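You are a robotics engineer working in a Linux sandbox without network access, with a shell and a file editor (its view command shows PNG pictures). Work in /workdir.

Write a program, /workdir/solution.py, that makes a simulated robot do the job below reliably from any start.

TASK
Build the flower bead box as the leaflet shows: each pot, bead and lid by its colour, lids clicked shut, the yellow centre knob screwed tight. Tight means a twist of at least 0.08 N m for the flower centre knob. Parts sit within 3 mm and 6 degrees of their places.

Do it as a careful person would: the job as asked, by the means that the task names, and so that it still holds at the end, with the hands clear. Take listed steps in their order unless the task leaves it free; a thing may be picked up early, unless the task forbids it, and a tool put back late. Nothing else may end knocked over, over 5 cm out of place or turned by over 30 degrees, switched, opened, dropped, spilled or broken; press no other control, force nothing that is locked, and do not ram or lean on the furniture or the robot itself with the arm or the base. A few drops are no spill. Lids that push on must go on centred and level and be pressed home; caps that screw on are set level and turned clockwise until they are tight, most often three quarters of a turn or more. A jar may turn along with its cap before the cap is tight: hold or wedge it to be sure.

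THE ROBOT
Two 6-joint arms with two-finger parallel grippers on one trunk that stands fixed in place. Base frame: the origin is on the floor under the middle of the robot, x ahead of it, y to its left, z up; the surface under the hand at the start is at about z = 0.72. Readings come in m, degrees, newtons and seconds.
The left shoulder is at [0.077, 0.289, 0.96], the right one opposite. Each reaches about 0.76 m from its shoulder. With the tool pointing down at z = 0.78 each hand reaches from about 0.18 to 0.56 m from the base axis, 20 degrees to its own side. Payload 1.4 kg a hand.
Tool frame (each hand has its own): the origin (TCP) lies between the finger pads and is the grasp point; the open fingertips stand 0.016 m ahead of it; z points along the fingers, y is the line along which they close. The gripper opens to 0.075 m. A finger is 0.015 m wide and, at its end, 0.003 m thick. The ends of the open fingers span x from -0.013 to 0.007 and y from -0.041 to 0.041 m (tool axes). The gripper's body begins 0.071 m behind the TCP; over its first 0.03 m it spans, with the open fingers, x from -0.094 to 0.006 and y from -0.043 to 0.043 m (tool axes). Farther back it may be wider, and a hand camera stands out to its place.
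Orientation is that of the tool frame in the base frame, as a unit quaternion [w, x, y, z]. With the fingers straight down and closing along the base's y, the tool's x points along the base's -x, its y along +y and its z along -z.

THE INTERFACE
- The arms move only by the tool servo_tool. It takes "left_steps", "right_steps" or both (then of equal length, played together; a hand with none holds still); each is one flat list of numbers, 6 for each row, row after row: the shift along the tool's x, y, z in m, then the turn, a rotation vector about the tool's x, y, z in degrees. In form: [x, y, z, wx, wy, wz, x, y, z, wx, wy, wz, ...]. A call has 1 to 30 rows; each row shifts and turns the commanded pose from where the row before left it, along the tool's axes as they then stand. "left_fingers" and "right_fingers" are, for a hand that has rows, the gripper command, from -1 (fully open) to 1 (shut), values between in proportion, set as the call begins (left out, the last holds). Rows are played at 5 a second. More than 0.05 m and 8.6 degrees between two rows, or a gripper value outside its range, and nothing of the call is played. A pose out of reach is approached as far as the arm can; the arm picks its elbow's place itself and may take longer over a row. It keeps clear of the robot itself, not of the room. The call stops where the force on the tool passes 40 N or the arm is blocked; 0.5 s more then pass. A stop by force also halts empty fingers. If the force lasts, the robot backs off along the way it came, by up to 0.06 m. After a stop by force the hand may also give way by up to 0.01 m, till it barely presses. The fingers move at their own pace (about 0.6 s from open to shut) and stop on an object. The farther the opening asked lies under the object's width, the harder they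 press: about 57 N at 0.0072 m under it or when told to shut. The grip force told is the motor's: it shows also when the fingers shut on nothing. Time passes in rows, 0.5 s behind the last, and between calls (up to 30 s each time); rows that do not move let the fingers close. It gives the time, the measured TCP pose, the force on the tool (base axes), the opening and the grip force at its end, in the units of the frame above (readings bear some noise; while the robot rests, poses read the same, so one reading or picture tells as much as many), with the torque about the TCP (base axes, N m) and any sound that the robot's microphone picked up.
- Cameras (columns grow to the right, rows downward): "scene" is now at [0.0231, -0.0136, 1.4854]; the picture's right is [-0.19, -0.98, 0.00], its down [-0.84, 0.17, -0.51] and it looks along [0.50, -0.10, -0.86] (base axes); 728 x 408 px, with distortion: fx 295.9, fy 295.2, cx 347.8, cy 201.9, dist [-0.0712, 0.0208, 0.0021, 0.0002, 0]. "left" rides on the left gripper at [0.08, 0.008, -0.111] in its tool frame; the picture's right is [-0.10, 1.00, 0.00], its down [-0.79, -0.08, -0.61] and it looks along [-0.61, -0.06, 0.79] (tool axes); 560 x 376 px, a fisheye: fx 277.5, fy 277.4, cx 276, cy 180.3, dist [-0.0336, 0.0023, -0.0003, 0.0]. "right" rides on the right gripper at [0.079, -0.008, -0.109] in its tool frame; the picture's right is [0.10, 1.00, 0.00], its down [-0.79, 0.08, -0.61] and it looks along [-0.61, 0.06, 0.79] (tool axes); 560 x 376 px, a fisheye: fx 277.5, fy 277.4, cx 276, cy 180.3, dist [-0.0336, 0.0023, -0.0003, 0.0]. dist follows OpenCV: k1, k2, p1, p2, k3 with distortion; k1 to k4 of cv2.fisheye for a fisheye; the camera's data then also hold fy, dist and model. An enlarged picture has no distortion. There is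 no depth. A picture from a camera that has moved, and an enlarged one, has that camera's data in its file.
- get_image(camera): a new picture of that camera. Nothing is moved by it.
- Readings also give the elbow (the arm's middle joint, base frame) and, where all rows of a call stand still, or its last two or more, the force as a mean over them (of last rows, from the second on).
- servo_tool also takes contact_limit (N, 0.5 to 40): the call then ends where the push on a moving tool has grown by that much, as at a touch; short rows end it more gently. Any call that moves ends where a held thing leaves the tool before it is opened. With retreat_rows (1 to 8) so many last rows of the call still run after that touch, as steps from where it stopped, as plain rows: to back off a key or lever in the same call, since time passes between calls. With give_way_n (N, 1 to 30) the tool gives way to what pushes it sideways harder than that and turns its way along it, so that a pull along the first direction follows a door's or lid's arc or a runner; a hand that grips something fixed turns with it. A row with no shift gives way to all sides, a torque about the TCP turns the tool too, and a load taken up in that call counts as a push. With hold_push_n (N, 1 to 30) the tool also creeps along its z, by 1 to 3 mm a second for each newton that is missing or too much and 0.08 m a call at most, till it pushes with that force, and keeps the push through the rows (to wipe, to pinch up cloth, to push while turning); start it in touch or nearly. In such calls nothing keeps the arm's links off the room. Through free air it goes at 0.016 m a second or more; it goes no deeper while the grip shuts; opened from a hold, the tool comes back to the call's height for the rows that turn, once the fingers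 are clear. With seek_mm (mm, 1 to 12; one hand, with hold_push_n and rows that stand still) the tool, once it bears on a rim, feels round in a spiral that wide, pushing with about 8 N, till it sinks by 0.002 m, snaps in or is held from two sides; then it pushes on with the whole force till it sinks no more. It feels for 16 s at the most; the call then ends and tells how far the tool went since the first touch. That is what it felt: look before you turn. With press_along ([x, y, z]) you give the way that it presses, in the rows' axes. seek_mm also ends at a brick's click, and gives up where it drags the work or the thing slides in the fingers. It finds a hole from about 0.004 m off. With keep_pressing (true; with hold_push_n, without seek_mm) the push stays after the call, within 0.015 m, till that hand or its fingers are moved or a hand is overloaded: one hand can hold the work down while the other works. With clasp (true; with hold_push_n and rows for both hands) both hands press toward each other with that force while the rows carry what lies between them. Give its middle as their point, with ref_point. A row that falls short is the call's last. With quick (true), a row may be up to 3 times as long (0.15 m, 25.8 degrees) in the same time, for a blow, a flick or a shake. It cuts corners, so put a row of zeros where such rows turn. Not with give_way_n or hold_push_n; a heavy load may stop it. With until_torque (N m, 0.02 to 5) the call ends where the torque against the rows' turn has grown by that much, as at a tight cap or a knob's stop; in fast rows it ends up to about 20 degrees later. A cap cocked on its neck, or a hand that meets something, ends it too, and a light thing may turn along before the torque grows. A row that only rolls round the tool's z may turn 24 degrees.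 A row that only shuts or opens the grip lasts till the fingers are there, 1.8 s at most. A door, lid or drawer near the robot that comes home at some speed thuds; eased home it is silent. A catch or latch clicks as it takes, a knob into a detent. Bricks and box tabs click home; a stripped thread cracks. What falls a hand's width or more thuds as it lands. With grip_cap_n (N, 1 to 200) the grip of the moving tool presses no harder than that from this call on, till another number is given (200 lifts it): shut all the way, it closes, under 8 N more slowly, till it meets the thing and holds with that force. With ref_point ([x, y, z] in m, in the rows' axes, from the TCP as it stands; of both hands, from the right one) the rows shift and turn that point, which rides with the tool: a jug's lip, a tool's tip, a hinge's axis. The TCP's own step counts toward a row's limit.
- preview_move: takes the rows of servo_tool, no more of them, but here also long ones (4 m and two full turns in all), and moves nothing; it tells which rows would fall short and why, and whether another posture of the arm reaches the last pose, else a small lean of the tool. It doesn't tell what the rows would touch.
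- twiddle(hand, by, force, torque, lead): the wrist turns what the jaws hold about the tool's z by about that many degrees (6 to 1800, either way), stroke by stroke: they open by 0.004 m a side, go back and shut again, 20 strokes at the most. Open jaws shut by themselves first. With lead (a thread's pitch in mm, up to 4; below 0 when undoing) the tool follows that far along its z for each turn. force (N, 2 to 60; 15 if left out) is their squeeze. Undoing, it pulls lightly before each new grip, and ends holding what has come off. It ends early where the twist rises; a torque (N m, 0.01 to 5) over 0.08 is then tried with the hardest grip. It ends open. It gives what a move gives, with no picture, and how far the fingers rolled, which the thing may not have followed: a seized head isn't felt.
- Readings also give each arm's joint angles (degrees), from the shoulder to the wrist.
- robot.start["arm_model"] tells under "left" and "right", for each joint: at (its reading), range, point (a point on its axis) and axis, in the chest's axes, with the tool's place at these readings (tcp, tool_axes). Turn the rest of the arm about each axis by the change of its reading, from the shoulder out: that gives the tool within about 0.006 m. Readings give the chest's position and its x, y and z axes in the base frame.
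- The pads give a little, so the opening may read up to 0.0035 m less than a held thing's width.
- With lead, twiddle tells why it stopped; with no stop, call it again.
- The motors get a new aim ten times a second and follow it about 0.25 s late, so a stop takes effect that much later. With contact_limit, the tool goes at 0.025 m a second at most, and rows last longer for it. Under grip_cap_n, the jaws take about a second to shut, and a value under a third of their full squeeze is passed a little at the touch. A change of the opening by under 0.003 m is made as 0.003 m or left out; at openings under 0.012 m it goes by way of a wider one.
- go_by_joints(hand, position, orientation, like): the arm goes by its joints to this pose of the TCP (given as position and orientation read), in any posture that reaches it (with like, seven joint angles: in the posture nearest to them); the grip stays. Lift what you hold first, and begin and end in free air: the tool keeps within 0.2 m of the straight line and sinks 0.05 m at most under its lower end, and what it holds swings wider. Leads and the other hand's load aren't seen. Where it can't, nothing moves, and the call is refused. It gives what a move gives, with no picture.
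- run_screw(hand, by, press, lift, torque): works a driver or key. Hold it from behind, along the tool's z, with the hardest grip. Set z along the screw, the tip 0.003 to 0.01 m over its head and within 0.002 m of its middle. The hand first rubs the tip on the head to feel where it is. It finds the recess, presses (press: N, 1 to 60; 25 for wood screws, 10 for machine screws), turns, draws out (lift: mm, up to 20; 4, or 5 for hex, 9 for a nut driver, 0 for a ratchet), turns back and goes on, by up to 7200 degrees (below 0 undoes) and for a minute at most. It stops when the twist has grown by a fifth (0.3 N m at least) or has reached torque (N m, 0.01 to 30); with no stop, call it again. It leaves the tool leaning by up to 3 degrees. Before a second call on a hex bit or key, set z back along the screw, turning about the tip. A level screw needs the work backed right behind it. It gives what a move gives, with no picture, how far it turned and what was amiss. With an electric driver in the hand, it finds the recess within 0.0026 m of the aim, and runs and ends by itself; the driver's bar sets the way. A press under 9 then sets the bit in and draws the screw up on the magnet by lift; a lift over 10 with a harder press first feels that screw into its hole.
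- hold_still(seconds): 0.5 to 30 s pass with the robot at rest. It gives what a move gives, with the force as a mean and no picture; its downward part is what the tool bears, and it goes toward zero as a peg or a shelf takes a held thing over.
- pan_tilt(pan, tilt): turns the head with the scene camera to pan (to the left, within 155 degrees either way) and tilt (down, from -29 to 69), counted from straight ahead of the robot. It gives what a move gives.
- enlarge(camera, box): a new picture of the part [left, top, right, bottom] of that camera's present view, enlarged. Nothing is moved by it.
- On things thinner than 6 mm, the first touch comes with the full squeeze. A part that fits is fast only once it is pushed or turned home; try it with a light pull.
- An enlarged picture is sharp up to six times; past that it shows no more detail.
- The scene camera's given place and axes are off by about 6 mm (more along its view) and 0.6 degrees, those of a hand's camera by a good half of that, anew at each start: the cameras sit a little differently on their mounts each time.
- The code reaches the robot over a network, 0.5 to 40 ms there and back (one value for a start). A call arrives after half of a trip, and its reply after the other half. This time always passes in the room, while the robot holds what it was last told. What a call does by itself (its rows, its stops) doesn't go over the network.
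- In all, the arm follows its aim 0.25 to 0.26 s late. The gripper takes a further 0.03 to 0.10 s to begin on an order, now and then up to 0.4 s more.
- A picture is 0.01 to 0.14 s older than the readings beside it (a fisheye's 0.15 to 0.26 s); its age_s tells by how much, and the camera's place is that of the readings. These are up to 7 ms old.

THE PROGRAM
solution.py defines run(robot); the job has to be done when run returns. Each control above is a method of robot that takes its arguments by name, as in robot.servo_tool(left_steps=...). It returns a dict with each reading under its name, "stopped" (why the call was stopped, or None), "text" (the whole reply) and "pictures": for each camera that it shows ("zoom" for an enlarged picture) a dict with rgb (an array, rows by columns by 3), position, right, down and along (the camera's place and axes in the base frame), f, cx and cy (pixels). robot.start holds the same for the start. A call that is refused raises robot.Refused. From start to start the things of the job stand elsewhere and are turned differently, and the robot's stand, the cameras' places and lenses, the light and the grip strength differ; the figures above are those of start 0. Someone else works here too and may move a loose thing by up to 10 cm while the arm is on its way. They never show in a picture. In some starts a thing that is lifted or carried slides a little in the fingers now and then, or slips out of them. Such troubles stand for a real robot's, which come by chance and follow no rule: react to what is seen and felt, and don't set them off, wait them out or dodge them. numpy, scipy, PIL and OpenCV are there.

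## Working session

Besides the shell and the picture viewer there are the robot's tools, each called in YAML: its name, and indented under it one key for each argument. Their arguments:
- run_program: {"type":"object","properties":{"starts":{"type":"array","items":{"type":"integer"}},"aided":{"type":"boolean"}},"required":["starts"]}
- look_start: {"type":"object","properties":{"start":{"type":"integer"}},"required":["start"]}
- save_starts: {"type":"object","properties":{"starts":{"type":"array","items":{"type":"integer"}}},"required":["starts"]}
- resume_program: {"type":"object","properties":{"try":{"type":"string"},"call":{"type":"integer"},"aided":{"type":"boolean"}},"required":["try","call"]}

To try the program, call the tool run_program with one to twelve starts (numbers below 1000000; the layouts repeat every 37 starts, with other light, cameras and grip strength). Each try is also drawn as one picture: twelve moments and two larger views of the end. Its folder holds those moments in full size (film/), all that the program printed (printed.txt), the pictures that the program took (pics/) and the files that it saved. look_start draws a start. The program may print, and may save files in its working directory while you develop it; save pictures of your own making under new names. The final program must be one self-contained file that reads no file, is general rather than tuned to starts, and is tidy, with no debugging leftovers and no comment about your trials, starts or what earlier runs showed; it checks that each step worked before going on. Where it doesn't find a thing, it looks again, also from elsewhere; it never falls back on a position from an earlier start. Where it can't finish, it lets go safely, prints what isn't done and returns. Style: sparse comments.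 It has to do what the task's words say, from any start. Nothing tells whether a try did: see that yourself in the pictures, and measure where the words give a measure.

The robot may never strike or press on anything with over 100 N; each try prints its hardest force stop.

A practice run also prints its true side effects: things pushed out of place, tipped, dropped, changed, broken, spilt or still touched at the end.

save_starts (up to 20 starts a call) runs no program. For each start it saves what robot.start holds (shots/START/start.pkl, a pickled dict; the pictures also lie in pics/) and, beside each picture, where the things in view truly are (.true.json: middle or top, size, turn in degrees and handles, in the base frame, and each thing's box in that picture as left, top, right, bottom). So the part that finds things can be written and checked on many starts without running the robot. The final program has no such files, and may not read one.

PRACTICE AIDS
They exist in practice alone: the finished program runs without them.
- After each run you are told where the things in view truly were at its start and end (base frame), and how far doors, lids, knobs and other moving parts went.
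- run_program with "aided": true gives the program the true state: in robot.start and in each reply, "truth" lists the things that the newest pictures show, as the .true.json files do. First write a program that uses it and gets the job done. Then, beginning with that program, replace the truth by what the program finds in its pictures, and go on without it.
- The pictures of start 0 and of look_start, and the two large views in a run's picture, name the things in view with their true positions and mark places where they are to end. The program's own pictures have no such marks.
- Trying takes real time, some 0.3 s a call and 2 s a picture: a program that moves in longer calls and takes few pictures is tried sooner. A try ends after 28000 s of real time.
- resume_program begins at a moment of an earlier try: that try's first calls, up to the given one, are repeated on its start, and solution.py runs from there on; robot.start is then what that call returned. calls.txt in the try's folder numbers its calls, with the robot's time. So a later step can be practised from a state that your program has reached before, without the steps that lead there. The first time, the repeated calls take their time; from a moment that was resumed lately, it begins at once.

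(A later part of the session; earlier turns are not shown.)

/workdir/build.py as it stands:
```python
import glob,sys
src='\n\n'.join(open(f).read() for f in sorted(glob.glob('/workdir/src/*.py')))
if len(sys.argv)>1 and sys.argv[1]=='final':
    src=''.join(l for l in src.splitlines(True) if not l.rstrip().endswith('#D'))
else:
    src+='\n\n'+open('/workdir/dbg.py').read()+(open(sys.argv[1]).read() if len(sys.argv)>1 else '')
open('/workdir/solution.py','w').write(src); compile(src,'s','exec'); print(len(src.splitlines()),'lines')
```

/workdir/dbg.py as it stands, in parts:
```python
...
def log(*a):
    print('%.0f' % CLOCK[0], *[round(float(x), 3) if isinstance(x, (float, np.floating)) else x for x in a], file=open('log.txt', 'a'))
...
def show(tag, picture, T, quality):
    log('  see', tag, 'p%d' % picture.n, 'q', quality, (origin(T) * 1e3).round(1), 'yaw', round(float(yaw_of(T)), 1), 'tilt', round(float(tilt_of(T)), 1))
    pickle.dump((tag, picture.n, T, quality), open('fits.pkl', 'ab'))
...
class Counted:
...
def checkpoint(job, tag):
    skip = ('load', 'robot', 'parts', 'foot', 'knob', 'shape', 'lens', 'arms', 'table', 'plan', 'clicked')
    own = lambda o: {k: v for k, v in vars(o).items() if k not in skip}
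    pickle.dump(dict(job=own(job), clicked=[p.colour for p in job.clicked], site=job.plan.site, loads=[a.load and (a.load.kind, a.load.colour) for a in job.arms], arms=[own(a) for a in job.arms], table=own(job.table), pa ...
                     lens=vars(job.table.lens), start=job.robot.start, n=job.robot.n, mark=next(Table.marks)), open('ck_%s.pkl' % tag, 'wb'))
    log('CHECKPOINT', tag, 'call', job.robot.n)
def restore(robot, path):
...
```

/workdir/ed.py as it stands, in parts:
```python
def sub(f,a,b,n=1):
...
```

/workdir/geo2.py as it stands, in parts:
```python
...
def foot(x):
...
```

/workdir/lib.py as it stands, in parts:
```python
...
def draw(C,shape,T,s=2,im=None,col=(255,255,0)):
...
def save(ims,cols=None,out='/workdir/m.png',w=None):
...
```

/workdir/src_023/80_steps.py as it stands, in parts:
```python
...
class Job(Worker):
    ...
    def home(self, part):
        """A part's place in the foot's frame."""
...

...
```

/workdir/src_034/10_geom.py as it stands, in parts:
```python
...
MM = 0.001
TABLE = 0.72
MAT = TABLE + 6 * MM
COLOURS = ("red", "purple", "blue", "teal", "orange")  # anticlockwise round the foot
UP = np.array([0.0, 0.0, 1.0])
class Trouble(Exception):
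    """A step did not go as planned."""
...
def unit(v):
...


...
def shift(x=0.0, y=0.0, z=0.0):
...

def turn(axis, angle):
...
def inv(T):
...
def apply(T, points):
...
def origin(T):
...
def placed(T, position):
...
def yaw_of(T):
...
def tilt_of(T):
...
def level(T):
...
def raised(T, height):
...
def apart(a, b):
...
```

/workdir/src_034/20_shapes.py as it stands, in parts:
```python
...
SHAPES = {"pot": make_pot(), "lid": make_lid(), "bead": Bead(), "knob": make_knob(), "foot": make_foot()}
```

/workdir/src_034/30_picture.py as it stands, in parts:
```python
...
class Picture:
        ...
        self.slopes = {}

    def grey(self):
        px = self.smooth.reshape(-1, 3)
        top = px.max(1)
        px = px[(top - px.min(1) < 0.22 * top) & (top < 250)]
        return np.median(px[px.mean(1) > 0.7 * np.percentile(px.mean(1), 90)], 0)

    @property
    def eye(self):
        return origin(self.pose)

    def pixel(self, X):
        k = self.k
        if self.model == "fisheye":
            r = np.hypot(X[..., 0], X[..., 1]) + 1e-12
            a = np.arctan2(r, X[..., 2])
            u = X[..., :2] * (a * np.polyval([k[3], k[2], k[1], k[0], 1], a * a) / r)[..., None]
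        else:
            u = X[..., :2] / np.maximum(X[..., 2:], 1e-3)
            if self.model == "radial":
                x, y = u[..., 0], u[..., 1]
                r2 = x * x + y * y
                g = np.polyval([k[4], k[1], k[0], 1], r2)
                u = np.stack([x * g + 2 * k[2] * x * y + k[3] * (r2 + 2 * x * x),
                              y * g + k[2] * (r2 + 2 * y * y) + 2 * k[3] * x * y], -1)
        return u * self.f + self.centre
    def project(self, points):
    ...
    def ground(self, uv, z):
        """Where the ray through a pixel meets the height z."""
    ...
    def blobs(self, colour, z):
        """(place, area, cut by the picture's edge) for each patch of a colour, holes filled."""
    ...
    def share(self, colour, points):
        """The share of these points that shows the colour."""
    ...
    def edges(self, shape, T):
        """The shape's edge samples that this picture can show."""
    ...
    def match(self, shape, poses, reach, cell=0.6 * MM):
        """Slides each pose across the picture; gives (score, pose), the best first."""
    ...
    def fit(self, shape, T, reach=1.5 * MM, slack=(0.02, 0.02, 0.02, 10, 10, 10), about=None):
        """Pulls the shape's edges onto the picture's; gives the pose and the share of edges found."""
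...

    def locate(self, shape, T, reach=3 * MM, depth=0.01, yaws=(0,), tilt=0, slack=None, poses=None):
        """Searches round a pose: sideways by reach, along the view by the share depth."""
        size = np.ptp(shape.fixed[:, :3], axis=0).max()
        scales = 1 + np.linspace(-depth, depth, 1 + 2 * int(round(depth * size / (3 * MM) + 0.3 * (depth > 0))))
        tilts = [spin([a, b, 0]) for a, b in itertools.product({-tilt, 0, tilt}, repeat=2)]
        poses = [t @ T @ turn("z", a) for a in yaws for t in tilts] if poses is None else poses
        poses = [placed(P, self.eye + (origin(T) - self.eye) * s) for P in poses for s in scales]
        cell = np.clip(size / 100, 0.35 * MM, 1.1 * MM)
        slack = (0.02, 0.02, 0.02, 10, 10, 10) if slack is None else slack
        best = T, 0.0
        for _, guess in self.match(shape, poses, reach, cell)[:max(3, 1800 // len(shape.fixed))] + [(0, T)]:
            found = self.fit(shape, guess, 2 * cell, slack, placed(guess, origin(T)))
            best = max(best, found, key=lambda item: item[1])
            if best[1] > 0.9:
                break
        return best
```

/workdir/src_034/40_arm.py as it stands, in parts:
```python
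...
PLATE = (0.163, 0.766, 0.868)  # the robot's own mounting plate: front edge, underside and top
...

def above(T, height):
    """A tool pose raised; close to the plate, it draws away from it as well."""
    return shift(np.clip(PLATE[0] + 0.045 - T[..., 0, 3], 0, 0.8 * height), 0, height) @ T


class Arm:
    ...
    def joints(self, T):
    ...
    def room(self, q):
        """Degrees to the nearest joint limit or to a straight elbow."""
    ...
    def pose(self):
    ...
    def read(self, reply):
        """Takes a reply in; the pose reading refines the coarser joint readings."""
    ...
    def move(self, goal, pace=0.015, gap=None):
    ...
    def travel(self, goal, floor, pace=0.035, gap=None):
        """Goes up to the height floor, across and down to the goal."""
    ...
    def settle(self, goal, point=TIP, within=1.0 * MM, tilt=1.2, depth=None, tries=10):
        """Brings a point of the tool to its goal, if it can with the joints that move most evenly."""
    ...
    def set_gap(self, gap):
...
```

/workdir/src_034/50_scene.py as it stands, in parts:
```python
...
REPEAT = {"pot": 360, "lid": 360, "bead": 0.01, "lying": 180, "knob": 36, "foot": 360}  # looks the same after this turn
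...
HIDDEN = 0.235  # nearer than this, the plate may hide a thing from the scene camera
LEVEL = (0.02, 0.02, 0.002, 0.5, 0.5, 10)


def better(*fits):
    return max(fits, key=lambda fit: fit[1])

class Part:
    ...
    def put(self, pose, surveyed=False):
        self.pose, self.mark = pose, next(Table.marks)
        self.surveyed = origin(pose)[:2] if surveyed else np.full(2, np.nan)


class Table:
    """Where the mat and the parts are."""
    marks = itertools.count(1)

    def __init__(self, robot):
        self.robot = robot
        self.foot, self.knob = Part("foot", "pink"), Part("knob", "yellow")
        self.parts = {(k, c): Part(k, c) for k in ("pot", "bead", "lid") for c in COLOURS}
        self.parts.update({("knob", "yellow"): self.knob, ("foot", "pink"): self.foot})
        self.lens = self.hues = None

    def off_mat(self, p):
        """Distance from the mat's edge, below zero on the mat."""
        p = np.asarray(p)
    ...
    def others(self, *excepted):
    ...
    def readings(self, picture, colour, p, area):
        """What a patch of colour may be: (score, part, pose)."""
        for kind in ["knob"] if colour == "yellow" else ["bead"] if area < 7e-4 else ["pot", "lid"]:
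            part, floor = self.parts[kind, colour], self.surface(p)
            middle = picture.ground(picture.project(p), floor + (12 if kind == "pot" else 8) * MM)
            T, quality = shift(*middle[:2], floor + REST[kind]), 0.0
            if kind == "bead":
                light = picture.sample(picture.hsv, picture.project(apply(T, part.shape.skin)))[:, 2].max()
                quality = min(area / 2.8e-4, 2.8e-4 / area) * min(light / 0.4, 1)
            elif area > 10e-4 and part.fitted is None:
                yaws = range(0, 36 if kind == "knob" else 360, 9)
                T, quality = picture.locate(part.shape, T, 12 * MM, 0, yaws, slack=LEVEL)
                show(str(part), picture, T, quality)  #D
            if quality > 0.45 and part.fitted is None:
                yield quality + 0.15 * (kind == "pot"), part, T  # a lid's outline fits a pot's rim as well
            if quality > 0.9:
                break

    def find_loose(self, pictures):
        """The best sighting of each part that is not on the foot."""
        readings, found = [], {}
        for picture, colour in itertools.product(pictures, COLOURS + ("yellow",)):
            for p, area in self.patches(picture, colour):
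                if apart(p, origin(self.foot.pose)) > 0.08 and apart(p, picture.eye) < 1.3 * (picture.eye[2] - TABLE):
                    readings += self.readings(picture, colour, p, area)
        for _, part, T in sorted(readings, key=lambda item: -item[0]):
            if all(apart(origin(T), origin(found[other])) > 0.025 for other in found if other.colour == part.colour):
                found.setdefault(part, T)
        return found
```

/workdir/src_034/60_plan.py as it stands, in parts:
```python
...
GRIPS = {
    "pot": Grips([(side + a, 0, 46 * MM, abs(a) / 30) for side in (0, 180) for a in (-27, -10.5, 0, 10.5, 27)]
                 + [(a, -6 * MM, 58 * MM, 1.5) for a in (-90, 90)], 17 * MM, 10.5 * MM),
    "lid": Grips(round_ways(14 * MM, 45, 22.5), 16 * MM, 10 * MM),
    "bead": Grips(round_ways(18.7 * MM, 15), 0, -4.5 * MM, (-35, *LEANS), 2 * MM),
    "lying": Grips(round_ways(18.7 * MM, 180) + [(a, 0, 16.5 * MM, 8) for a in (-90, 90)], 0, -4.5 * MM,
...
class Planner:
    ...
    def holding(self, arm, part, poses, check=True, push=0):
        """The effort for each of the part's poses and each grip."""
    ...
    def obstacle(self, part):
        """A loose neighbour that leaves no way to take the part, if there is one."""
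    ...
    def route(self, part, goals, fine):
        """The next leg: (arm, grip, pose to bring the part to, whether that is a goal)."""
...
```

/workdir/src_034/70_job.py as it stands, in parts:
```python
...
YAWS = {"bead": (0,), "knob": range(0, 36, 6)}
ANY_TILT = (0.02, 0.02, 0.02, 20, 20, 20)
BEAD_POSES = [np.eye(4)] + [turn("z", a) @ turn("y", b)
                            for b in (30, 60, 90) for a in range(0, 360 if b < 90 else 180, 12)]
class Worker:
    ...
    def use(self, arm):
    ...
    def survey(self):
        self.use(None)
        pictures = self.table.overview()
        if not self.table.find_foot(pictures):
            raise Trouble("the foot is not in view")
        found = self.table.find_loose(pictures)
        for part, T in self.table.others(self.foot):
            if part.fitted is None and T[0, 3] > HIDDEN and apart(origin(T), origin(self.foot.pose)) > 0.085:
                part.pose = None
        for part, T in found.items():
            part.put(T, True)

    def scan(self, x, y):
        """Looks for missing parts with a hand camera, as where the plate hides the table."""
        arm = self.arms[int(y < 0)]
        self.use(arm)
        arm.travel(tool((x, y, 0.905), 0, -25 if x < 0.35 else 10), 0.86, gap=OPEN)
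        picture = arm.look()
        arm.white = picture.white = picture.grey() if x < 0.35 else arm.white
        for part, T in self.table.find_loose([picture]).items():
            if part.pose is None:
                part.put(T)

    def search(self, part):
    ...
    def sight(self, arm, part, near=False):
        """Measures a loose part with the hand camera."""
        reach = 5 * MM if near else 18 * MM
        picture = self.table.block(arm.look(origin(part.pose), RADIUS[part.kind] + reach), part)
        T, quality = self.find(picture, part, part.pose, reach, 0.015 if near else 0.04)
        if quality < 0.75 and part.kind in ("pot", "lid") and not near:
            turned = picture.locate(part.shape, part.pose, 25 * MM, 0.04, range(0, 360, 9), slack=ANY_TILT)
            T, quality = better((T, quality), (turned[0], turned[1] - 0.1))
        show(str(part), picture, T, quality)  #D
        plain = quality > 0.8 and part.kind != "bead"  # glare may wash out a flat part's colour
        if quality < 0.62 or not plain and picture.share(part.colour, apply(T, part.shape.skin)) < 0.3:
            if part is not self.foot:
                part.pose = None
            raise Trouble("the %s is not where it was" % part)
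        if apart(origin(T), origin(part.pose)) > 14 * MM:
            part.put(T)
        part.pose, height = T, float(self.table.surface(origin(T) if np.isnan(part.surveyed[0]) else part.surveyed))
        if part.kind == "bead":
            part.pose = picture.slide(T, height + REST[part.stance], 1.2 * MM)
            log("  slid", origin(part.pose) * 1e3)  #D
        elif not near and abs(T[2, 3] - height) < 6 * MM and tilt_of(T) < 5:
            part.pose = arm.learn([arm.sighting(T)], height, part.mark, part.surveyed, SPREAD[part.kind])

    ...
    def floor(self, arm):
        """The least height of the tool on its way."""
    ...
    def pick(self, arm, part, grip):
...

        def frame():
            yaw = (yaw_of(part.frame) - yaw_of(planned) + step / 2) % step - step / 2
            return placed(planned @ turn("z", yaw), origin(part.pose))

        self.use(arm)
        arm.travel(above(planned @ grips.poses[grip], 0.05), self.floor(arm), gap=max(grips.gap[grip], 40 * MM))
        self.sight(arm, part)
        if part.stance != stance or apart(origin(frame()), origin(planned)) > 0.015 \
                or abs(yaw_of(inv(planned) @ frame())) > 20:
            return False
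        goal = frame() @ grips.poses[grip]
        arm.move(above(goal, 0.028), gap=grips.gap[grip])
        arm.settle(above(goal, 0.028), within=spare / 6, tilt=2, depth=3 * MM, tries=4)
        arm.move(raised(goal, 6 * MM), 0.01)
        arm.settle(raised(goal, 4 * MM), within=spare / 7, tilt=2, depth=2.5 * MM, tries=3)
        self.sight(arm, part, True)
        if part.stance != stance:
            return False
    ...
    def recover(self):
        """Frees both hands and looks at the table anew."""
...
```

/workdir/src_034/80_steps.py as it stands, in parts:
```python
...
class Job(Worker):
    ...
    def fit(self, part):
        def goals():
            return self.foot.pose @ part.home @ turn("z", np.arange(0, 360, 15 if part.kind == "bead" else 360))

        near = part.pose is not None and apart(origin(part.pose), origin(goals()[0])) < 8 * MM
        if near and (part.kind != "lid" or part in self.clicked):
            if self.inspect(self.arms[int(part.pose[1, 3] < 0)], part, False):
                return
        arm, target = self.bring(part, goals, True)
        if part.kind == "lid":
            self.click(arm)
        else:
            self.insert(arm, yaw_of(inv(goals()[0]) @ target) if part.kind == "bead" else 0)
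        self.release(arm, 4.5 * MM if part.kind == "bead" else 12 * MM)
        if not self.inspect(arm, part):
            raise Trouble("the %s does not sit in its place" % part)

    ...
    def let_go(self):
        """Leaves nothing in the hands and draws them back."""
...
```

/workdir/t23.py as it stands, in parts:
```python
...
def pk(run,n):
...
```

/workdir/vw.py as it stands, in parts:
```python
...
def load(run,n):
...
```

View /workdir/m.png

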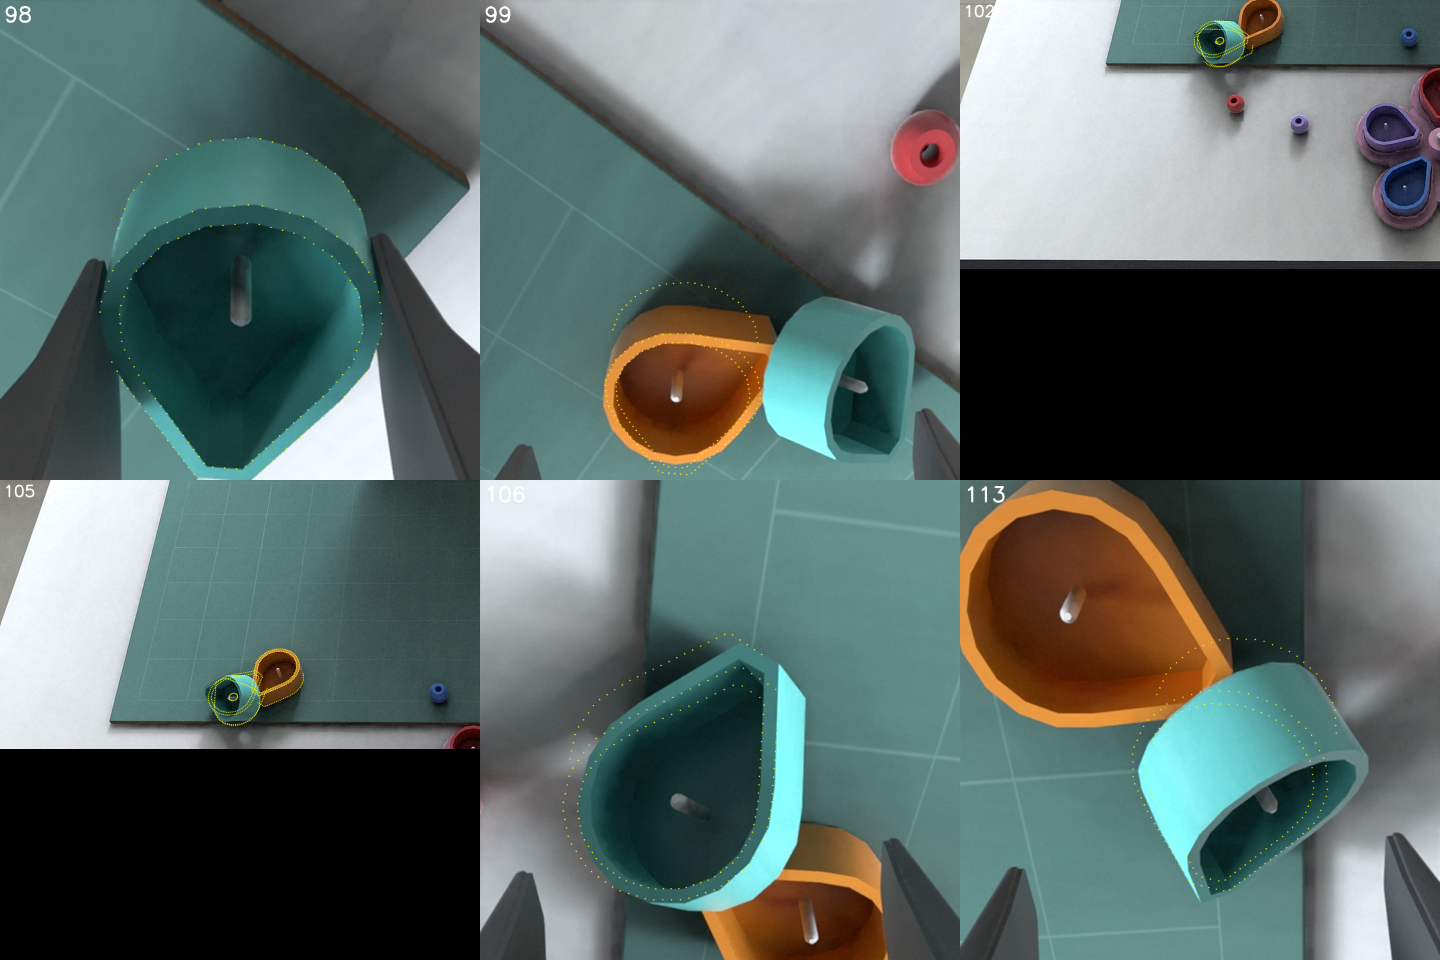

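```bash
cd /workdir && cat vw.py; sed -n 1,40p lib.py; grep -n "see teal pot\|lost" runs/035_start303/log.txt | awk '$0 ~ /tilt/ {print}' | grep -v "tilt 0\.[0-9]$"; python3 - <<'E'
import pickle,numpy as np
d=pickle.load(open('runs/035_start303/p106.pkl','rb'))
print([x for x in d['truth'] if 'pot' in x['name']])
s=pickle.load(open('runs/035_start303/ck_thebluepot.pkl','rb'))['start']
print(s['arm_model']['left']['range'])
E
```

```text
from lib import *
import lib
def load(run,n):
    d=pickle.load(open(f'/workdir/runs/{run}/p{n:03d}.pkl','rb')); d['rgb']=cv2.imdecode(d['png'],1)
    C=Picture(d,d['white']); C.pose=d['pose']; C.blockers=list(d['blockers']); C.d=d; C.n=n; return C
def fits(run):
    out=[]; f=open(f'/workdir/runs/{run}/fits.pkl','rb')
    while True:
        try: out.append(pickle.load(f))
        except EOFError: return out
def view(run,ns,cols=3,w=520,marks=True):
    F=fits(run); ims=[]
    for n in ns:
        C=load(run,n); im=cv2.resize(C.rgb,None,fx=2,fy=2,interpolation=cv2.INTER_CUBIC)
        im=(255*(im/255/ (np.percentile(im,99.5)/255)).clip(0,1)**0.8).astype(np.uint8)
        for tag,k,T,q in F:
            if k==n and marks:
                kind=tag.split()[-1]; kind='foot' if kind not in SHAPES else kind
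                draw(C,SHAPES[kind],T,2,im,(255,255,0) if kind!='foot' else (0,255,0))
        cv2.putText(im,str(n),(10,50),0,1.6,(255,255,255),3); ims.append(im)
    save(ims,min(cols,len(ims)),w=w)
if __name__=='__main__':
    a=sys.argv; view(a[1],[int(x) for x in a[3:]],*[int(x) for x in a[2].split(':')])
import glob,pickle,sys,time,os
from PIL import Image
import numpy as np
np.set_printoptions(precision=4,suppress=True,linewidth=200)
for _f in sorted(glob.glob('/workdir/src/*.py')): exec(compile(open(_f).read(),_f,'exec'))
def log(*a): print(*a)
def draw(C,shape,T,s=2,im=None,col=(255,255,0)):
    if im is None: im=cv2.resize(C.rgb,None,fx=s,fy=s,interpolation=cv2.INTER_CUBIC)
    for u in C.project(apply(T,C.edges(shape,T)[:,:3])): cv2.circle(im,(int((u[0]+0.5)*s*4-2),int((u[1]+0.5)*s*4-2)),4,col,-1,cv2.LINE_AA,2)
    return im
def save(ims,cols=None,out='/workdir/m.png',w=None):
    if w: ims=[cv2.resize(i,(w,int(w*i.shape[0]/i.shape[1])),interpolation=cv2.INTER_AREA) for i in ims]
    cols=cols or len(ims); h=max(i.shape[0] for i in ims); w=max(i.shape[1] for i in ims)
    W=np.zeros((h*((len(ims)+cols-1)//cols),w*cols,3),np.uint8)
    for k,i in enumerate(ims): W[k//cols*h:k//cols*h+i.shape[0],k%cols*w:k%cols*w+i.shape[1]]=i
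    Image.fromarray(W).save(out)
def shapefit(make,x0,free,pics,Ts,slack=(0.02,0.02,0.02,10,10,10),rounds=6,reach=1.5e-3):
    """alternates pose fits and a joint linearised step on shape parameters (edge counts may vary)"""
    x=np.array(x0,float); Ts=list(Ts); T0=list(Ts)
    for it in range(rounds):
        sh=make(x); H=np.eye(len(free))*0.3; g=np.zeros(len(free)); qs=[]; rs=[]
        for i,C in enumerate(pics):
            Ts[i],q=C.fit(sh,Ts[i],reach if it<rounds-2 else reach/4,slack,T0[i]); qs.append(q)
            E,uv,n,w=C.last; T=Ts[i]; P=apply(T,E[:,:3]); now=C.project(P); r=((uv-now)*n).sum(1); rs.append(np.sqrt((w*r*r).sum()/w.sum()))
            G=np.stack([((C.project(P+1e-5*d)-now)*n).sum(1)*1e5 for d in np.eye(3)],1); J=np.c_[G,np.cross(P-origin(T),G)]
            eye=apply(inv(T),C.eye); A=sh.edges(eye); idx=[np.argmin(np.abs(A-e).sum(1)) for e in E]; S=[]
            for k in free:
                y=x.copy(); y[k]+=1e-4; B=make(y).edges(eye); S.append((((B-A)[idx,:3]@T[:3,:3].T)*G).sum(1)/1e-4 if len(A)==len(B) else 0*r)
            S=np.array(S).T; JJ=(J.T*w)@J+np.diag(1/np.r_[slack[:3],np.radians(slack[3:])]**2); JS=(J.T*w)@S
            H+=(S.T*w)@S-JS.T@np.linalg.solve(JJ,JS); g+=S.T@(w*r)-JS.T@np.linalg.solve(JJ,J.T@(w*r))*0
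        x[free]+=np.linalg.solve(H,g)
    print('x',x.round(2),'sd',np.sqrt(np.diag(np.linalg.inv(H))).round(2),'q',np.round(qs,2),'rms',np.round(rs,2))
    return x,Ts
573:409   see teal pot p96 q 0.989 [434.1 337.  721.1] yaw -151.7 tilt 1.0
593:425   see lost teal pot p99 q 0.414 [439.6 197.  735.3] yaw -151.8 tilt 16.2
617:443   see teal pot p106 q 0.335 [412.8 242.8 729.7] yaw -118.0 tilt 4.2
643:461   see teal pot p113 q 0.399 [418.8 237.6 717.4] yaw -102.8 tilt 15.3
669:478   see teal pot p120 q 0.347 [428.2 238.3 719. ] yaw -95.8 tilt 9.3
695:496   see teal pot p127 q 0.344 [420.  243.6 736.6] yaw -109.0 tilt 1.9
747:535   see teal pot p141 q 0.346 [417.3 239.7 721.8] yaw -112.0 tilt 2.3
773:554   see teal pot p148 q 0.315 [419.2 248.3 717. ] yaw 89.1 tilt 7.5
[{'name': 'petal pot', 'centre': [0.45, 0.203, 0.738], 'size': [0.046, 0.058, 0.024], 'yaw': -120.0, 'tilt': 0, 'foot_top_z': [0.726, 0.75]}, {'name': 'petal pot', 'centre': [0.322, 0.05, 0.743], 'size': [0.046, 0.058, 0.024], 'yaw': -18.0, 'tilt': 0, 'foot_top_z': [0.731, 0.755]}, {'name': 'petal pot', 'centre': [0.358, -0.001, 0.743], 'size': [0.046, 0.058, 0.024], 'yaw': -90.0, 'tilt': 0, 'foot_top_z': [0.731, 0.755]}, {'name': 'petal pot', 'centre': [0.263, 0.03, 0.743], 'size': [0.046, 0.058, 0.024], 'yaw': 54.0, 'tilt': 0, 'foot_top_z': [0.731, 0.755]}, {'name': 'petal pot', 'centre': [0.422, 0.242, 0.748], 'size': [0.046, 0.058, 0.024], 'yaw': 169.0, 'tilt': 45, 'foot_top_z': [0.715, 0.781]}]
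[[-148.0, 173.0], [-88.0, 118.0], [0.0, 0.0], [2.0, 175.0], [-88.0, 88.0], [2.0, 178.0], [-118.0, 118.0]]
```

```bash
cd /workdir && python3 - <<'E'
from ed import sub
sub('30_picture.py','''    def locate(self, shape, T, reach=3 * MM''','''    def locate_tilted(self, shape, point, yaws, heights):
        """Searches all tilts of a shape whose middle shows near a point."""
        middle = shift(*-shape.corners.mean(0))
        tilts = [turn("z", way) @ turn("y", tilt) @ turn("z", -way) for tilt in range(0, 79, 13)
                 for way in np.linspace(0, 360, 1 + int(27 * np.sin(np.radians(tilt))), endpoint=False)]
        places = [shift(*self.ground(self.project(point), z)) for z in heights]
        poses = [place @ tilt @ turn("z", yaw) @ middle for place in places for tilt in tilts for yaw in yaws]
        ranked = self.match(shape, poses, 20 * MM, 1.5 * MM)[:40]
        return max([self.fit(shape, T, 4 * MM, ANY_TILT) for _, T in ranked] + [(poses[0], 0)], key=lambda fit: fit[1])

    def locate(self, shape, T, reach=3 * MM''')
E
cat > t27.py <<'E'
from vw import *
ims=[]
for n in (99,106,113,120,127,141,148,102,105):
    C=load('035_start303',n); t0=time.time()
    bl=sorted(C.blobs('teal',0.75),key=lambda b:-b[1]); p=bl[0][0]
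    T,q=C.locate_tilted(SHAPES['pot'],p,range(0,360,12),(0.74,0.765))
    print(n,[(b[0].round(3).tolist(),round(b[1]*1e4,1)) for b in bl[:3]],round(q,2),apply(T,[-0.006,0,0.012]),round(tilt_of(T),1),round(yaw_of(T)),round(time.time()-t0,1),C.share('teal',apply(T,SHAPES['pot'].skin)))
    ims.append(draw(C,SHAPES['pot'],T))
save(ims,3,w=460)
E
python3 t27.py
```

```text
99 [([0.42, 0.24, 0.75], np.float64(16.1)), ([0.41, 0.214, 0.75], np.float64(0.1)), ([0.402, 0.23, 0.75], np.float64(0.0))] 0.98 [0.4216 0.2452 0.7449] 44.4 -119 3.4 0.9
106 [([0.421, 0.25, 0.75], np.float64(23.0))] 1.0 [0.4226 0.2465 0.7447] 44.1 -119 3.7 1.0
113 [([0.422, 0.236, 0.75], np.float64(14.4))] 0.9 [0.4213 0.2432 0.743 ] 44.1 -119 3.8 0.8333333333333334
120 [([0.422, 0.237, 0.75], np.float64(14.1))] 0.91 [0.4214 0.244  0.7431] 44.2 -119 3.7 0.8333333333333334
127 [([0.422, 0.248, 0.75], np.float64(23.0))] 0.99 [0.4226 0.2474 0.7464] 43.9 -119 3.7 0.9666666666666667
141 [([0.421, 0.248, 0.75], np.float64(23.0))] 1.0 [0.4224 0.2471 0.7465] 43.9 -119 3.9 0.9666666666666667
148 [([0.421, 0.248, 0.75], np.float64(23.3))] 1.0 [0.4221 0.2477 0.7468] 43.9 -119 3.9 0.9666666666666667
102 [([0.422, 0.243, 0.75], np.float64(21.4)), ([0.404, 0.213, 0.75], np.float64(0.4)), ([0.399, 0.207, 0.75], np.float64(0.2))] 0.93 [0.4239 0.2446 0.7462] 44.9 -119 2.2 0.9333333333333333
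105 [([0.422, 0.243, 0.75], np.float64(21.5)), ([0.402, 0.213, 0.75], np.float64(0.7))] 0.96 [0.4237 0.2445 0.7465] 44.9 -119 2.2 1.0
```

View /workdir/m.png

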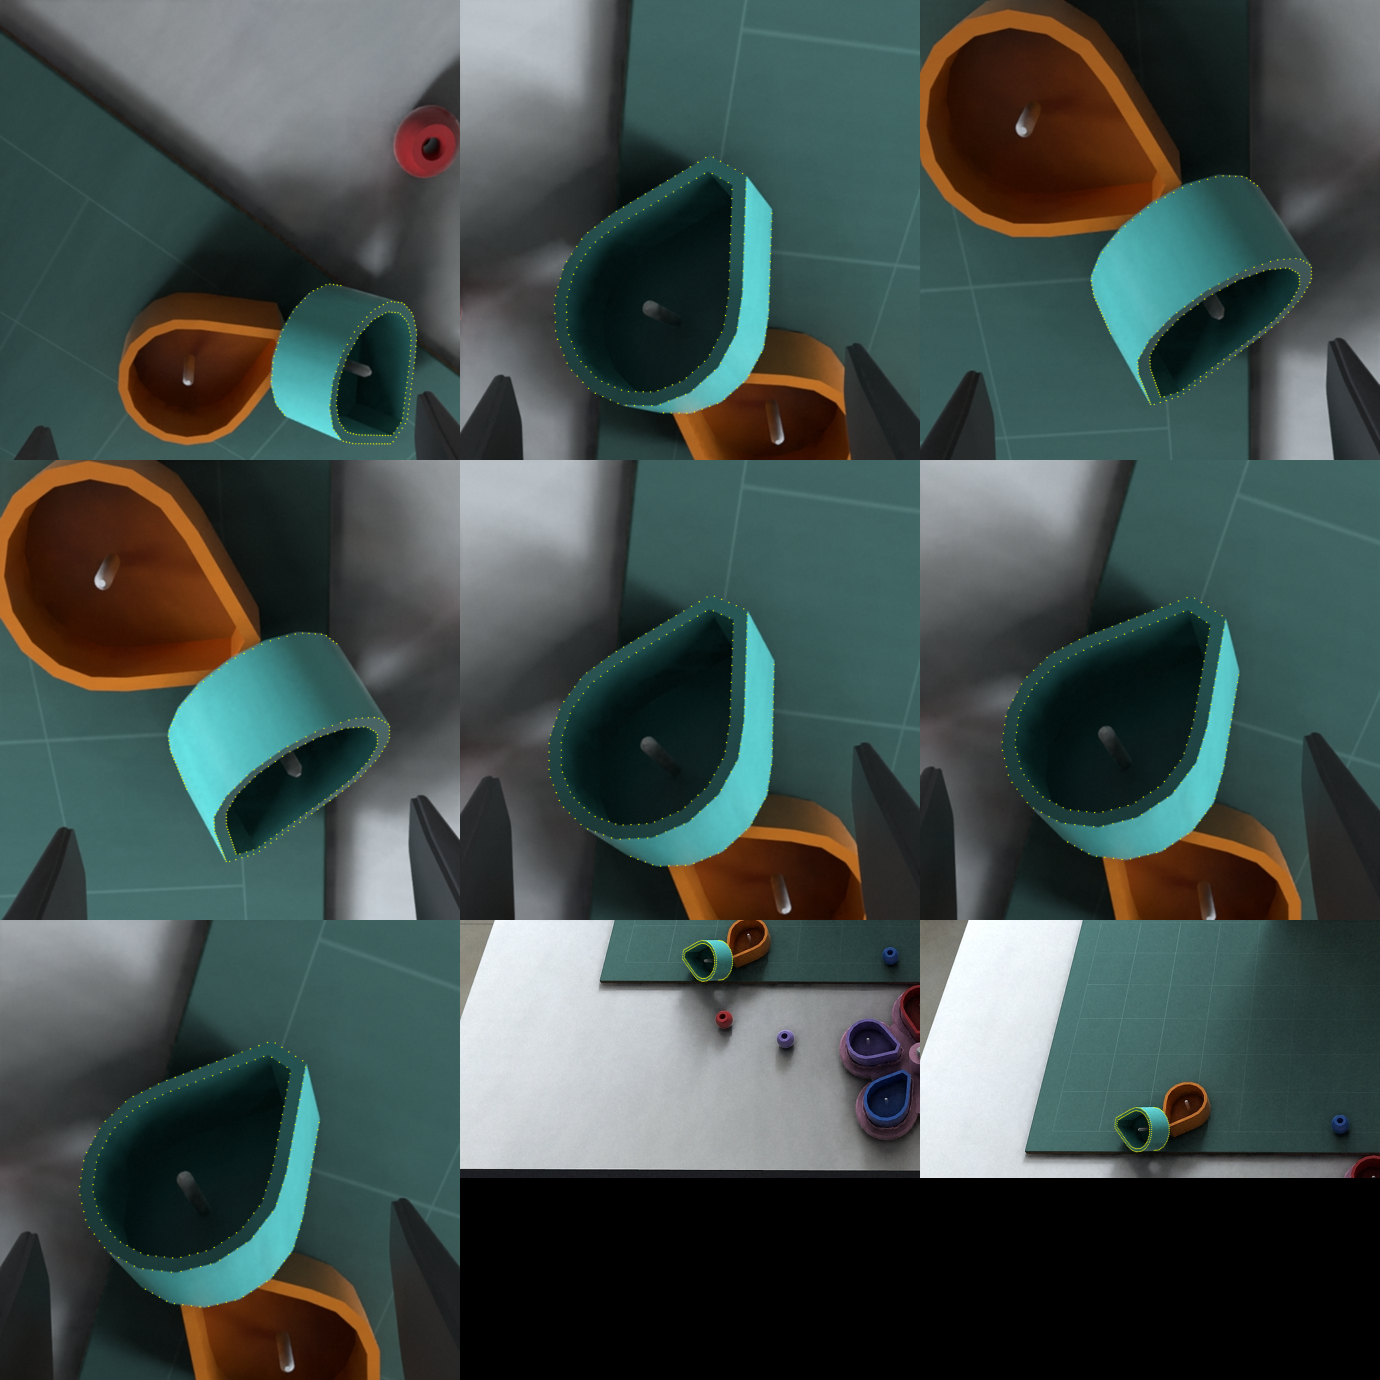

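```bash
cd /workdir && cp src_034/30_picture.py src/30_picture.py && python3 - <<'E'
from ed import sub
sub('70_job.py','''ANY_TILT = (0.02, 0.02, 0.02, 20, 20, 20)
''','')
sub('50_scene.py','''LEVEL = (0.02, 0.02, 0.002, 0.5, 0.5, 10)
''','''LEVEL = (0.02, 0.02, 0.002, 0.5, 0.5, 10)
ANY_TILT = (0.02, 0.02, 0.02, 20, 20, 20)
TILTS = np.array([turn("z", way) @ turn("y", tilt) @ turn("z", -way) for tilt in range(0, 92, 13)
                  for way in np.linspace(0, 360, 1 + int(27 * np.sin(np.radians(tilt))), endpoint=False)])
''')
sub('50_scene.py','''    @property
    def frame(self):
        """A level frame at the part; a lying bead's x runs along its hole."""
        return level(self.pose @ turn("y", -90) if self.stance == "lying" else self.pose)
''','''    @property
    def leaning(self):
        return self.kind != "bead" and tilt_of(self.pose) > 12

    @property
    def frame(self):
        """The frame that grips are given in: level unless the part leans. A lying bead's x runs along its hole."""
        if self.leaning:
            return self.pose
        return level(self.pose @ turn("y", -90) if self.stance == "lying" else self.pose)
''')
sub('50_scene.py','''        self.surveyed = origin(pose)[:2] if surveyed else np.full(2, np.nan)
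''','''        self.surveyed = origin(pose)[:2] if surveyed else np.full(2, np.nan)

    def seek(self, picture, point, reach):
        """Fits the part near a point at any tilt, as when it has fallen on something."""
        shape, best = self.shape, (None, 0.0)
        turns = np.vstack([TILTS @ turn("z", yaw) for yaw in range(0, REPEAT[self.kind], 12)])
        poses = np.vstack([shift(*picture.ground(picture.project(point), MAT + height)) @ turns
                           for height in (0.015, 0.04)]) @ shift(*-shape.corners.mean(0))
        for _, T in picture.match(shape, poses, reach, 1.5 * MM)[:40]:
            T, quality = picture.fit(shape, T, 4 * MM, ANY_TILT)
            whole = len(picture.edges(shape, T)) > 0.45 * len(shape.fixed)
            if quality > best[1] and whole and picture.share(self.colour, apply(T, shape.skin)) > 0.3:
                best = T, quality
        show("sought %s" % self, picture, np.eye(4) if best[0] is None else best[0], best[1])  #D
        return best
''')
sub('50_scene.py','''    def find_loose(self, pictures):
        """The best sighting of each part that is not on the foot."""
        readings, found = [], {}
        for picture, colour in itertools.product(pictures, COLOURS + ("yellow",)):
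            for p, area in self.patches(picture, colour):
                if apart(p, origin(self.foot.pose)) > 0.08 and apart(p, picture.eye) < 1.3 * (picture.eye[2] - TABLE):
                    readings += self.readings(picture, colour, p, area)
        for _, part, T in sorted(readings, key=lambda item: -item[0]):
            if all(apart(origin(T), origin(found[other])) > 0.025 for other in found if other.colour == part.colour):
                found.setdefault(part, T)
        return found
''','''    def find_loose(self, pictures, wanted):
        """The best sighting of each wanted part. What stands clear of the foot is tried first."""
        patches = [(picture, colour, p, area) for picture in pictures for colour in COLOURS + ("yellow",)
                   for p, area in self.patches(picture, colour)
                   if apart(p, picture.eye) < 1.3 * (picture.eye[2] - TABLE)]
        readings = [reading for patch in patches if apart(patch[2], origin(self.foot.pose)) > 0.08
                    for reading in self.readings(*patch)]
        found = {}

        def free(colour, p, least=0):
            return all(apart(p, origin(T)) > 0.025 for part, (T, quality) in found.items()
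                       if part.colour == colour and quality > least)

        for part, T, quality in sorted(readings, key=lambda item: -item[2] - 0.15 * (item[0].kind == "pot")):
            if free(part.colour, origin(T)):  # a lid's outline fits a pot's rim as well, hence the pot's lead
                found.setdefault(part, (T, quality))
        for part, (picture, colour, p, area) in itertools.product(wanted, patches):
            if part.kind != "bead" and part.colour == colour and found.get(part, (None, 0))[1] < 0.8:
                if area > 5e-4 and free(colour, p, 0.8):
                    fit = part.seek(picture, p, 25 * MM)
                    found.update({part: fit} if fit[1] > 0.8 else {})
        return {part: found[part][0] for part in wanted if part in found}

    def loose(self):
        return [part for part in self.parts.values() if part.fitted is None and part is not self.foot]
''')
sub('50_scene.py','''        """What a patch of colour may be: (score, part, pose)."""''','''        """What a patch of colour may be: (part, pose, how well it fits)."""''')
sub('50_scene.py','''                yield quality + 0.15 * (kind == "pot"), part, T  # a lid's outline fits a pot's rim as well
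''','''                yield part, T, quality
''')
sub('70_job.py','''        found = self.table.find_loose(pictures)
''','''        found = self.table.find_loose(pictures, self.table.loose())
''')
sub('70_job.py','''        for part, T in self.table.find_loose([picture]).items():
            if part.pose is None:
                part.put(T)
''','''        for part, T in self.table.find_loose([picture], [p for p in self.table.loose() if p.pose is None]).items():
            part.put(T)
''')
sub('70_job.py','''        if quality < 0.75 and part.kind in ("pot", "lid") and not near:
            turned = picture.locate(part.shape, part.pose, 25 * MM, 0.04, range(0, 360, 9), slack=ANY_TILT)
            T, quality = better((T, quality), (turned[0], turned[1] - 0.1))
''','''        if quality < 0.75 and part.kind in ("pot", "lid", "knob") and not near:
            otherwise = part.seek(picture, origin(part.pose), 35 * MM)
            T, quality = better((T, quality), (otherwise[0], otherwise[1] - 0.1))
''')
sub('70_job.py','''        def frame():
            yaw = (yaw_of(part.frame) - yaw_of(planned) + step / 2) % step - step / 2
            return placed(planned @ turn("z", yaw), origin(part.pose))

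        self.use(arm)
        arm.travel(above(planned @ grips.poses[grip], 0.05), self.floor(arm), gap=max(grips.gap[grip], 40 * MM))
        self.sight(arm, part)
        if part.stance != stance or apart(origin(frame()), origin(planned)) > 0.015 \\
                or abs(yaw_of(inv(planned) @ frame())) > 20:
            return False
        goal = frame() @ grips.poses[grip]
        arm.move(above(goal, 0.028), gap=grips.gap[grip])
        arm.settle(above(goal, 0.028), within=spare / 6, tilt=2, depth=3 * MM, tries=4)
        arm.move(raised(goal, 6 * MM), 0.01)
        arm.settle(raised(goal, 4 * MM), within=spare / 7, tilt=2, depth=2.5 * MM, tries=3)
''','''        def frame():
            return part.frame @ turn("z", step * round(yaw_of(inv(part.frame) @ planned) / step))

        self.use(arm)
        arm.travel(above(planned @ grips.poses[grip], 0.05, planned[:3, 2]), self.floor(arm),
                   gap=max(grips.gap[grip], 40 * MM))
        self.sight(arm, part)
        change = inv(planned) @ frame()
        if part.stance != stance or np.linalg.norm(origin(change)) > 0.018 \\
                or abs(yaw_of(change)) > 20 or tilt_of(change) > 10:
            return False
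        goal, way = frame() @ grips.poses[grip], frame()[:3, 2]
        arm.move(above(goal, 0.028, way), gap=grips.gap[grip])
        arm.settle(above(goal, 0.028, way), within=spare / 6, tilt=2, depth=3 * MM, tries=4)
        arm.move(shift(*way * 6 * MM) @ goal, 0.01)
        arm.settle(shift(*way * 4 * MM) @ goal, within=spare / 7, tilt=2, depth=2.5 * MM, tries=3)
''')
sub('40_arm.py','''def above(T, height):
    """A tool pose raised; close to the plate, it draws away from it as well."""
    return shift(np.clip(PLATE[0] + 0.045 - T[..., 0, 3], 0, 0.8 * height), 0, height) @ T
''','''def above(T, height, way=UP):
    """A tool pose raised; close to the plate, it draws away from it as well."""
    return shift(np.clip(PLATE[0] + 0.045 - T[..., 0, 3], 0, 0.8 * height)) @ shift(*(k * height for k in way)) @ T
''')
sub('80_steps.py','''        if near and (part.kind != "lid" or part in self.clicked):''','''        if near and not part.leaning and (part.kind != "lid" or part in self.clicked):''')
E
cat > t28.py <<'E'
from t23 import *
run='035_start303'; job=load(f'runs/{run}/ck_thebluepot.pkl'); t=job.table
P=[pk(run,n)[0] for n in range(100,106)]
t0=time.time(); F=t.find_loose(P,t.loose()); print(time.time()-t0)
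for p,T in F.items(): p.put(T,True); print(p,origin(T),round(tilt_of(T)))
p=t.parts['pot','teal']; lib.log=print
print(job.plan.obstacle(p))
job.plan.route(p,job.foot.pose@p.home@turn('z',[0]),True)
g=GRIPS['pot']
for a in job.arms:
    c=job.plan.holding(a,p,p.frame)[0]; print(a.hand,np.isfinite(c).sum(),[(g.yaw[i],g.lean[i],c[i].round(1)) for i in np.argsort(c)[:5]])
E
python3 t28.py; grep -n "" runs/035_start303/calls.txt | sed -n 293,320p
```

```text
3.9054856300354004
teal pot [0.4264 0.2331 0.7398] 45
orange pot [0.4558 0.2026 0.7256] 0
red bead [0.3581 0.2218 0.7282] 0
purple bead [0.3341 0.1511 0.7282] 0
blue bead [0.4346 0.038  0.7342] 0
teal bead [ 0.388  -0.1712  0.7282] 0
orange bead [ 0.392  -0.2214  0.7282] 0
red lid [ 0.4533 -0.3013  0.7259] 0
purple lid [ 0.4528 -0.3862  0.7259] 0
blue lid [ 0.5423 -0.3165  0.7261] 0
teal lid [ 0.5434 -0.232   0.7258] 0
orange lid [ 0.5369 -0.4113  0.726 ] 0
yellow knob [ 0.4458 -0.4903  0.7258] 0
None
route teal pot 10.702437676760814 left grip 190.5 0.0 [ 0.2551 -0.03    0.7317] -145.48581877470437 True
left 69 [(np.float64(27.0), np.float64(-28.0), np.float64(1.9)), (np.float64(190.5), np.float64(35.0), np.float64(2.6)), (np.float64(10.5), np.float64(-28.0), np.float64(2.7)), (np.float64(190.5), np.float64(24.0), np.float64(2.8)), (np.float64(27.0), np.float64(-14.0), np.float64(3.2))]
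right 0 [(np.float64(-27.0), np.float64(-28.0), np.float64(inf)), (np.float64(-27.0), np.float64(-28.0), np.float64(inf)), (np.float64(-27.0), np.float64(-14.0), np.float64(inf)), (np.float64(-27.0), np.float64(-14.0), np.float64(inf)), (np.float64(-27.0), np.float64(0.0), np.float64(inf))]
293:293 403.4 s enlarge
294:294 404.5 s go_by_joints
295:295 409.2 s servo_tool
296:296 409.2 s enlarge
297:297 410.8 s servo_tool
298:298 413.0 s servo_tool
299:299 414.1 s servo_tool
300:300 415.2 s servo_tool
301:301 415.2 s enlarge
302:302 416.4 s servo_tool
303:303 418.3 s servo_tool
304:304 420.4 s servo_tool
305:305 420.4 s enlarge
306:306 421.2 s go_by_joints
307:307 424.7 s servo_tool
308:308 426.7 s hold_still
309:309 428.1 s servo_tool
310:310 428.8 s go_by_joints
311:311 429.9 s servo_tool
312:312 429.9 s enlarge
313:313 431.0 s go_by_joints
314:314 434.7 s servo_tool
315:315 434.7 s enlarge
316:316 434.8 s enlarge
317:317 434.8 s enlarge
318:318 434.8 s enlarge
319:319 434.8 s enlarge
320:320 434.9 s enlarge
```

```bash
cd /workdir && cat > drv10.py <<'E'

RESUME = '/workdir/runs/035_start303/ck_thebluepot.pkl'
T0 = time.time()
def run(robot):
    robot = Counted(robot)
    job = restore(robot, RESUME)
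    try:
        for arm in job.arms: arm.aim = None
        job.recover()
        job.fit(job.table.parts['pot', 'teal'])
        print('fitted')
    except (Trouble, robot.Refused) as trouble:
        print("Stopped: %s." % trouble)
    except Exception:
        print(traceback.format_exc()[-900:]); log(traceback.format_exc())
    finally:
        job.let_go()
E
python3 build.py drv10.py
```

```text
1882 lines
```

resume_program:
  try: "035_start303"
  call: 320
  aided: true

```text
start 303: the program ran to its end; ended at 506 s after 59 calls; force stops 0; side effects: none; picture: runs/036_start303/film.png
truly, at the start (base frame, m): flower box foot middle [0.526, -0.08, 0.751], turned -90.0 degrees; round bead middle [0.3, 0.056, 0.728], turned 28.0 degrees; petal pot middle [0.45, 0.203, 0.738], turned -120.0 degrees; petal pot middle [0.549, 0.314, 0.738], turned 117.0 degrees; round bead middle [0.393, -0.225, 0.728], turned 91.0 degrees; round bead middle [0.389, -0.175, 0.729], turned -89.0 degrees; petal pot middle [0.539, 0.162, 0.738], turned -105.0 degrees; petal pot middle [0.504, 0.083, 0.738], turned -157.0 degrees; round bead middle [0.435, 0.035, 0.734], turned -90.0 degrees; petal pot middle [0.441, 0.338, 0.738], turned 119.0 degrees; round bead middle [0.333, 0.148, 0.728], turned 41.0 degrees; petal lid middle [0.449, -0.307, 0.738], turned -75.0 degrees; petal lid middle [0.535, -0.412, 0.738], turned -125.0 degrees; petal lid middle [0.539, -0.234, 0.738], turned -100.0 degrees; petal lid middle [0.54, -0.323, 0.738], turned -65.0 degrees; petal lid middle [0.449, -0.388, 0.738], turned -110.0 degrees
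truly, at the end (base frame, m): flower box foot middle [0.311, -0.001, 0.745], turned -90.0 degrees; round bead middle [0.356, 0.219, 0.728], turned 26.0 degrees; petal pot middle [0.45, 0.203, 0.738], turned -120.0 degrees; petal pot middle [0.322, 0.05, 0.743], turned -18.0 degrees; round bead middle [0.393, -0.225, 0.728], turned 91.0 degrees; round bead middle [0.389, -0.175, 0.729], turned -89.0 degrees; petal pot middle [0.358, -0.001, 0.743], turned -90.0 degrees; petal pot middle [0.263, 0.03, 0.743], turned 54.0 degrees; round bead middle [0.435, 0.035, 0.734], turned -90.0 degrees; petal pot middle [0.263, -0.032, 0.743], turned 126.0 degrees; round bead middle [0.333, 0.148, 0.728], turned 41.0 degrees; petal lid middle [0.449, -0.307, 0.738], turned -75.0 degrees; petal lid middle [0.535, -0.412, 0.738], turned -125.0 degrees; petal lid middle [0.539, -0.234, 0.738], turned -100.0 degrees; petal lid middle [0.54, -0.323, 0.738], turned -65.0 degrees; petal lid middle [0.449, -0.388, 0.738], turned -110.0 degrees
fitted
```

```bash
cd /workdir && cat > drv11.py <<'E'

T0 = time.time()
KINDS = ("pot", "lid", "knob", "bead")
class Dropper(Job):
    dropped = set(); skipped = set(); rng = None
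    def pick(self, arm, part, grip):
        ok = super().pick(arm, part, grip)
        if ok and part.kind in KINDS and self.site is not None and part not in self.dropped:
            self.dropped.add(part)
            rng = self.rng
            for _ in range(200):
                loose = [T for p, T in self.table.others(part, self.foot) if p.fitted is None]
                a = rng.uniform(0, 2 * np.pi); d = np.array([np.cos(a), np.sin(a), 0])
                if loose and rng.random() < 0.5 and part.kind != "bead":
                    p = origin(loose[rng.integers(len(loose))]) + d * rng.uniform(0.012, 0.04)
                else:
                    p = origin(self.foot.pose) + d * 0.105 * np.sqrt(rng.random())
                way = unit(np.r_[(p - origin(arm.pose))[:2], 0])
                goal = shift(*(p - origin(arm.pose @ arm.held))[:2]) @ arm.pose
                goal[2, 3] = self.floor(arm)
                a, b = shift(*-way * 0.03) @ goal, shift(*way * 0.03) @ goal
                if min(arm.room(arm.joints(a)), arm.room(arm.joints(b))) > 8 and min(a[0, 3], b[0, 3]) > 0.26:
                    arm.travel(a, self.floor(arm), 0.025)
                    log("DROP", part, p)
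                    arm.move(b, 0.025, gap=arm.gap + 0.015)
                    arm.set_gap(0)
                    raise Trouble("test drop")
        return ok
    def undone(self):
        return [u for u in super().undone() if u[0] not in self.skipped]
def run(robot):
    robot = Counted(robot)
    job = Dropper(robot)
    job.rng = np.random.default_rng(int(abs(robot.start['left_position'][0]) * 1e5))
    failures, upset = collections.Counter(), False
    try:
        while job.undone():
            name, step = job.undone()[0]
            log("STEP", name, "real", round(time.time() - T0), "cpu", round(time.process_time()))
            try:
                job.plan.whim = 1.5 * max(failures[name] - 1, 0)
                if upset:
                    job.recover()
                    log("TRUTH", [(t['name'][-4:], t['centre'], t['tilt']) for t in robot.enlarge(camera='scene', box=[150, 100, 600, 330]).get('truth', []) if t['tilt'] > 3])
                    checkpoint(job, "after%d" % robot.n)
                else:
                    step()
                    checkpoint(job, name.replace(" ", ""))
                upset = False
            except Trouble as trouble:
                if 'test' not in str(trouble): print("%s: %s" % (name, trouble))
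                log("TROUBLE", trouble)
                failures[name] += 1
                upset = True
                if failures[name] > 3:
                    print("SKIP", name)
                    job.skipped.add(name)
                    if 'pot' in name: job.skipped.update([name.replace('pot', 'bead'), name.replace('pot', 'lid')])
                    if failures[name] > 6: raise
        print("end")
    except (Trouble, robot.Refused) as trouble:
        print("Stopped: %s." % trouble)
    except Exception:
        print(traceback.format_exc()[-900:]); log(traceback.format_exc())
    finally:
        job.let_go()
E
python3 - <<'E'
s=open('/workdir/dbg.py').read()
s=s.replace("'plan', 'clicked')","'plan', 'clicked', 'rng')")
open('/workdir/dbg.py','w').write(s)
E
python3 build.py drv11.py
```

```text
1931 lines
```

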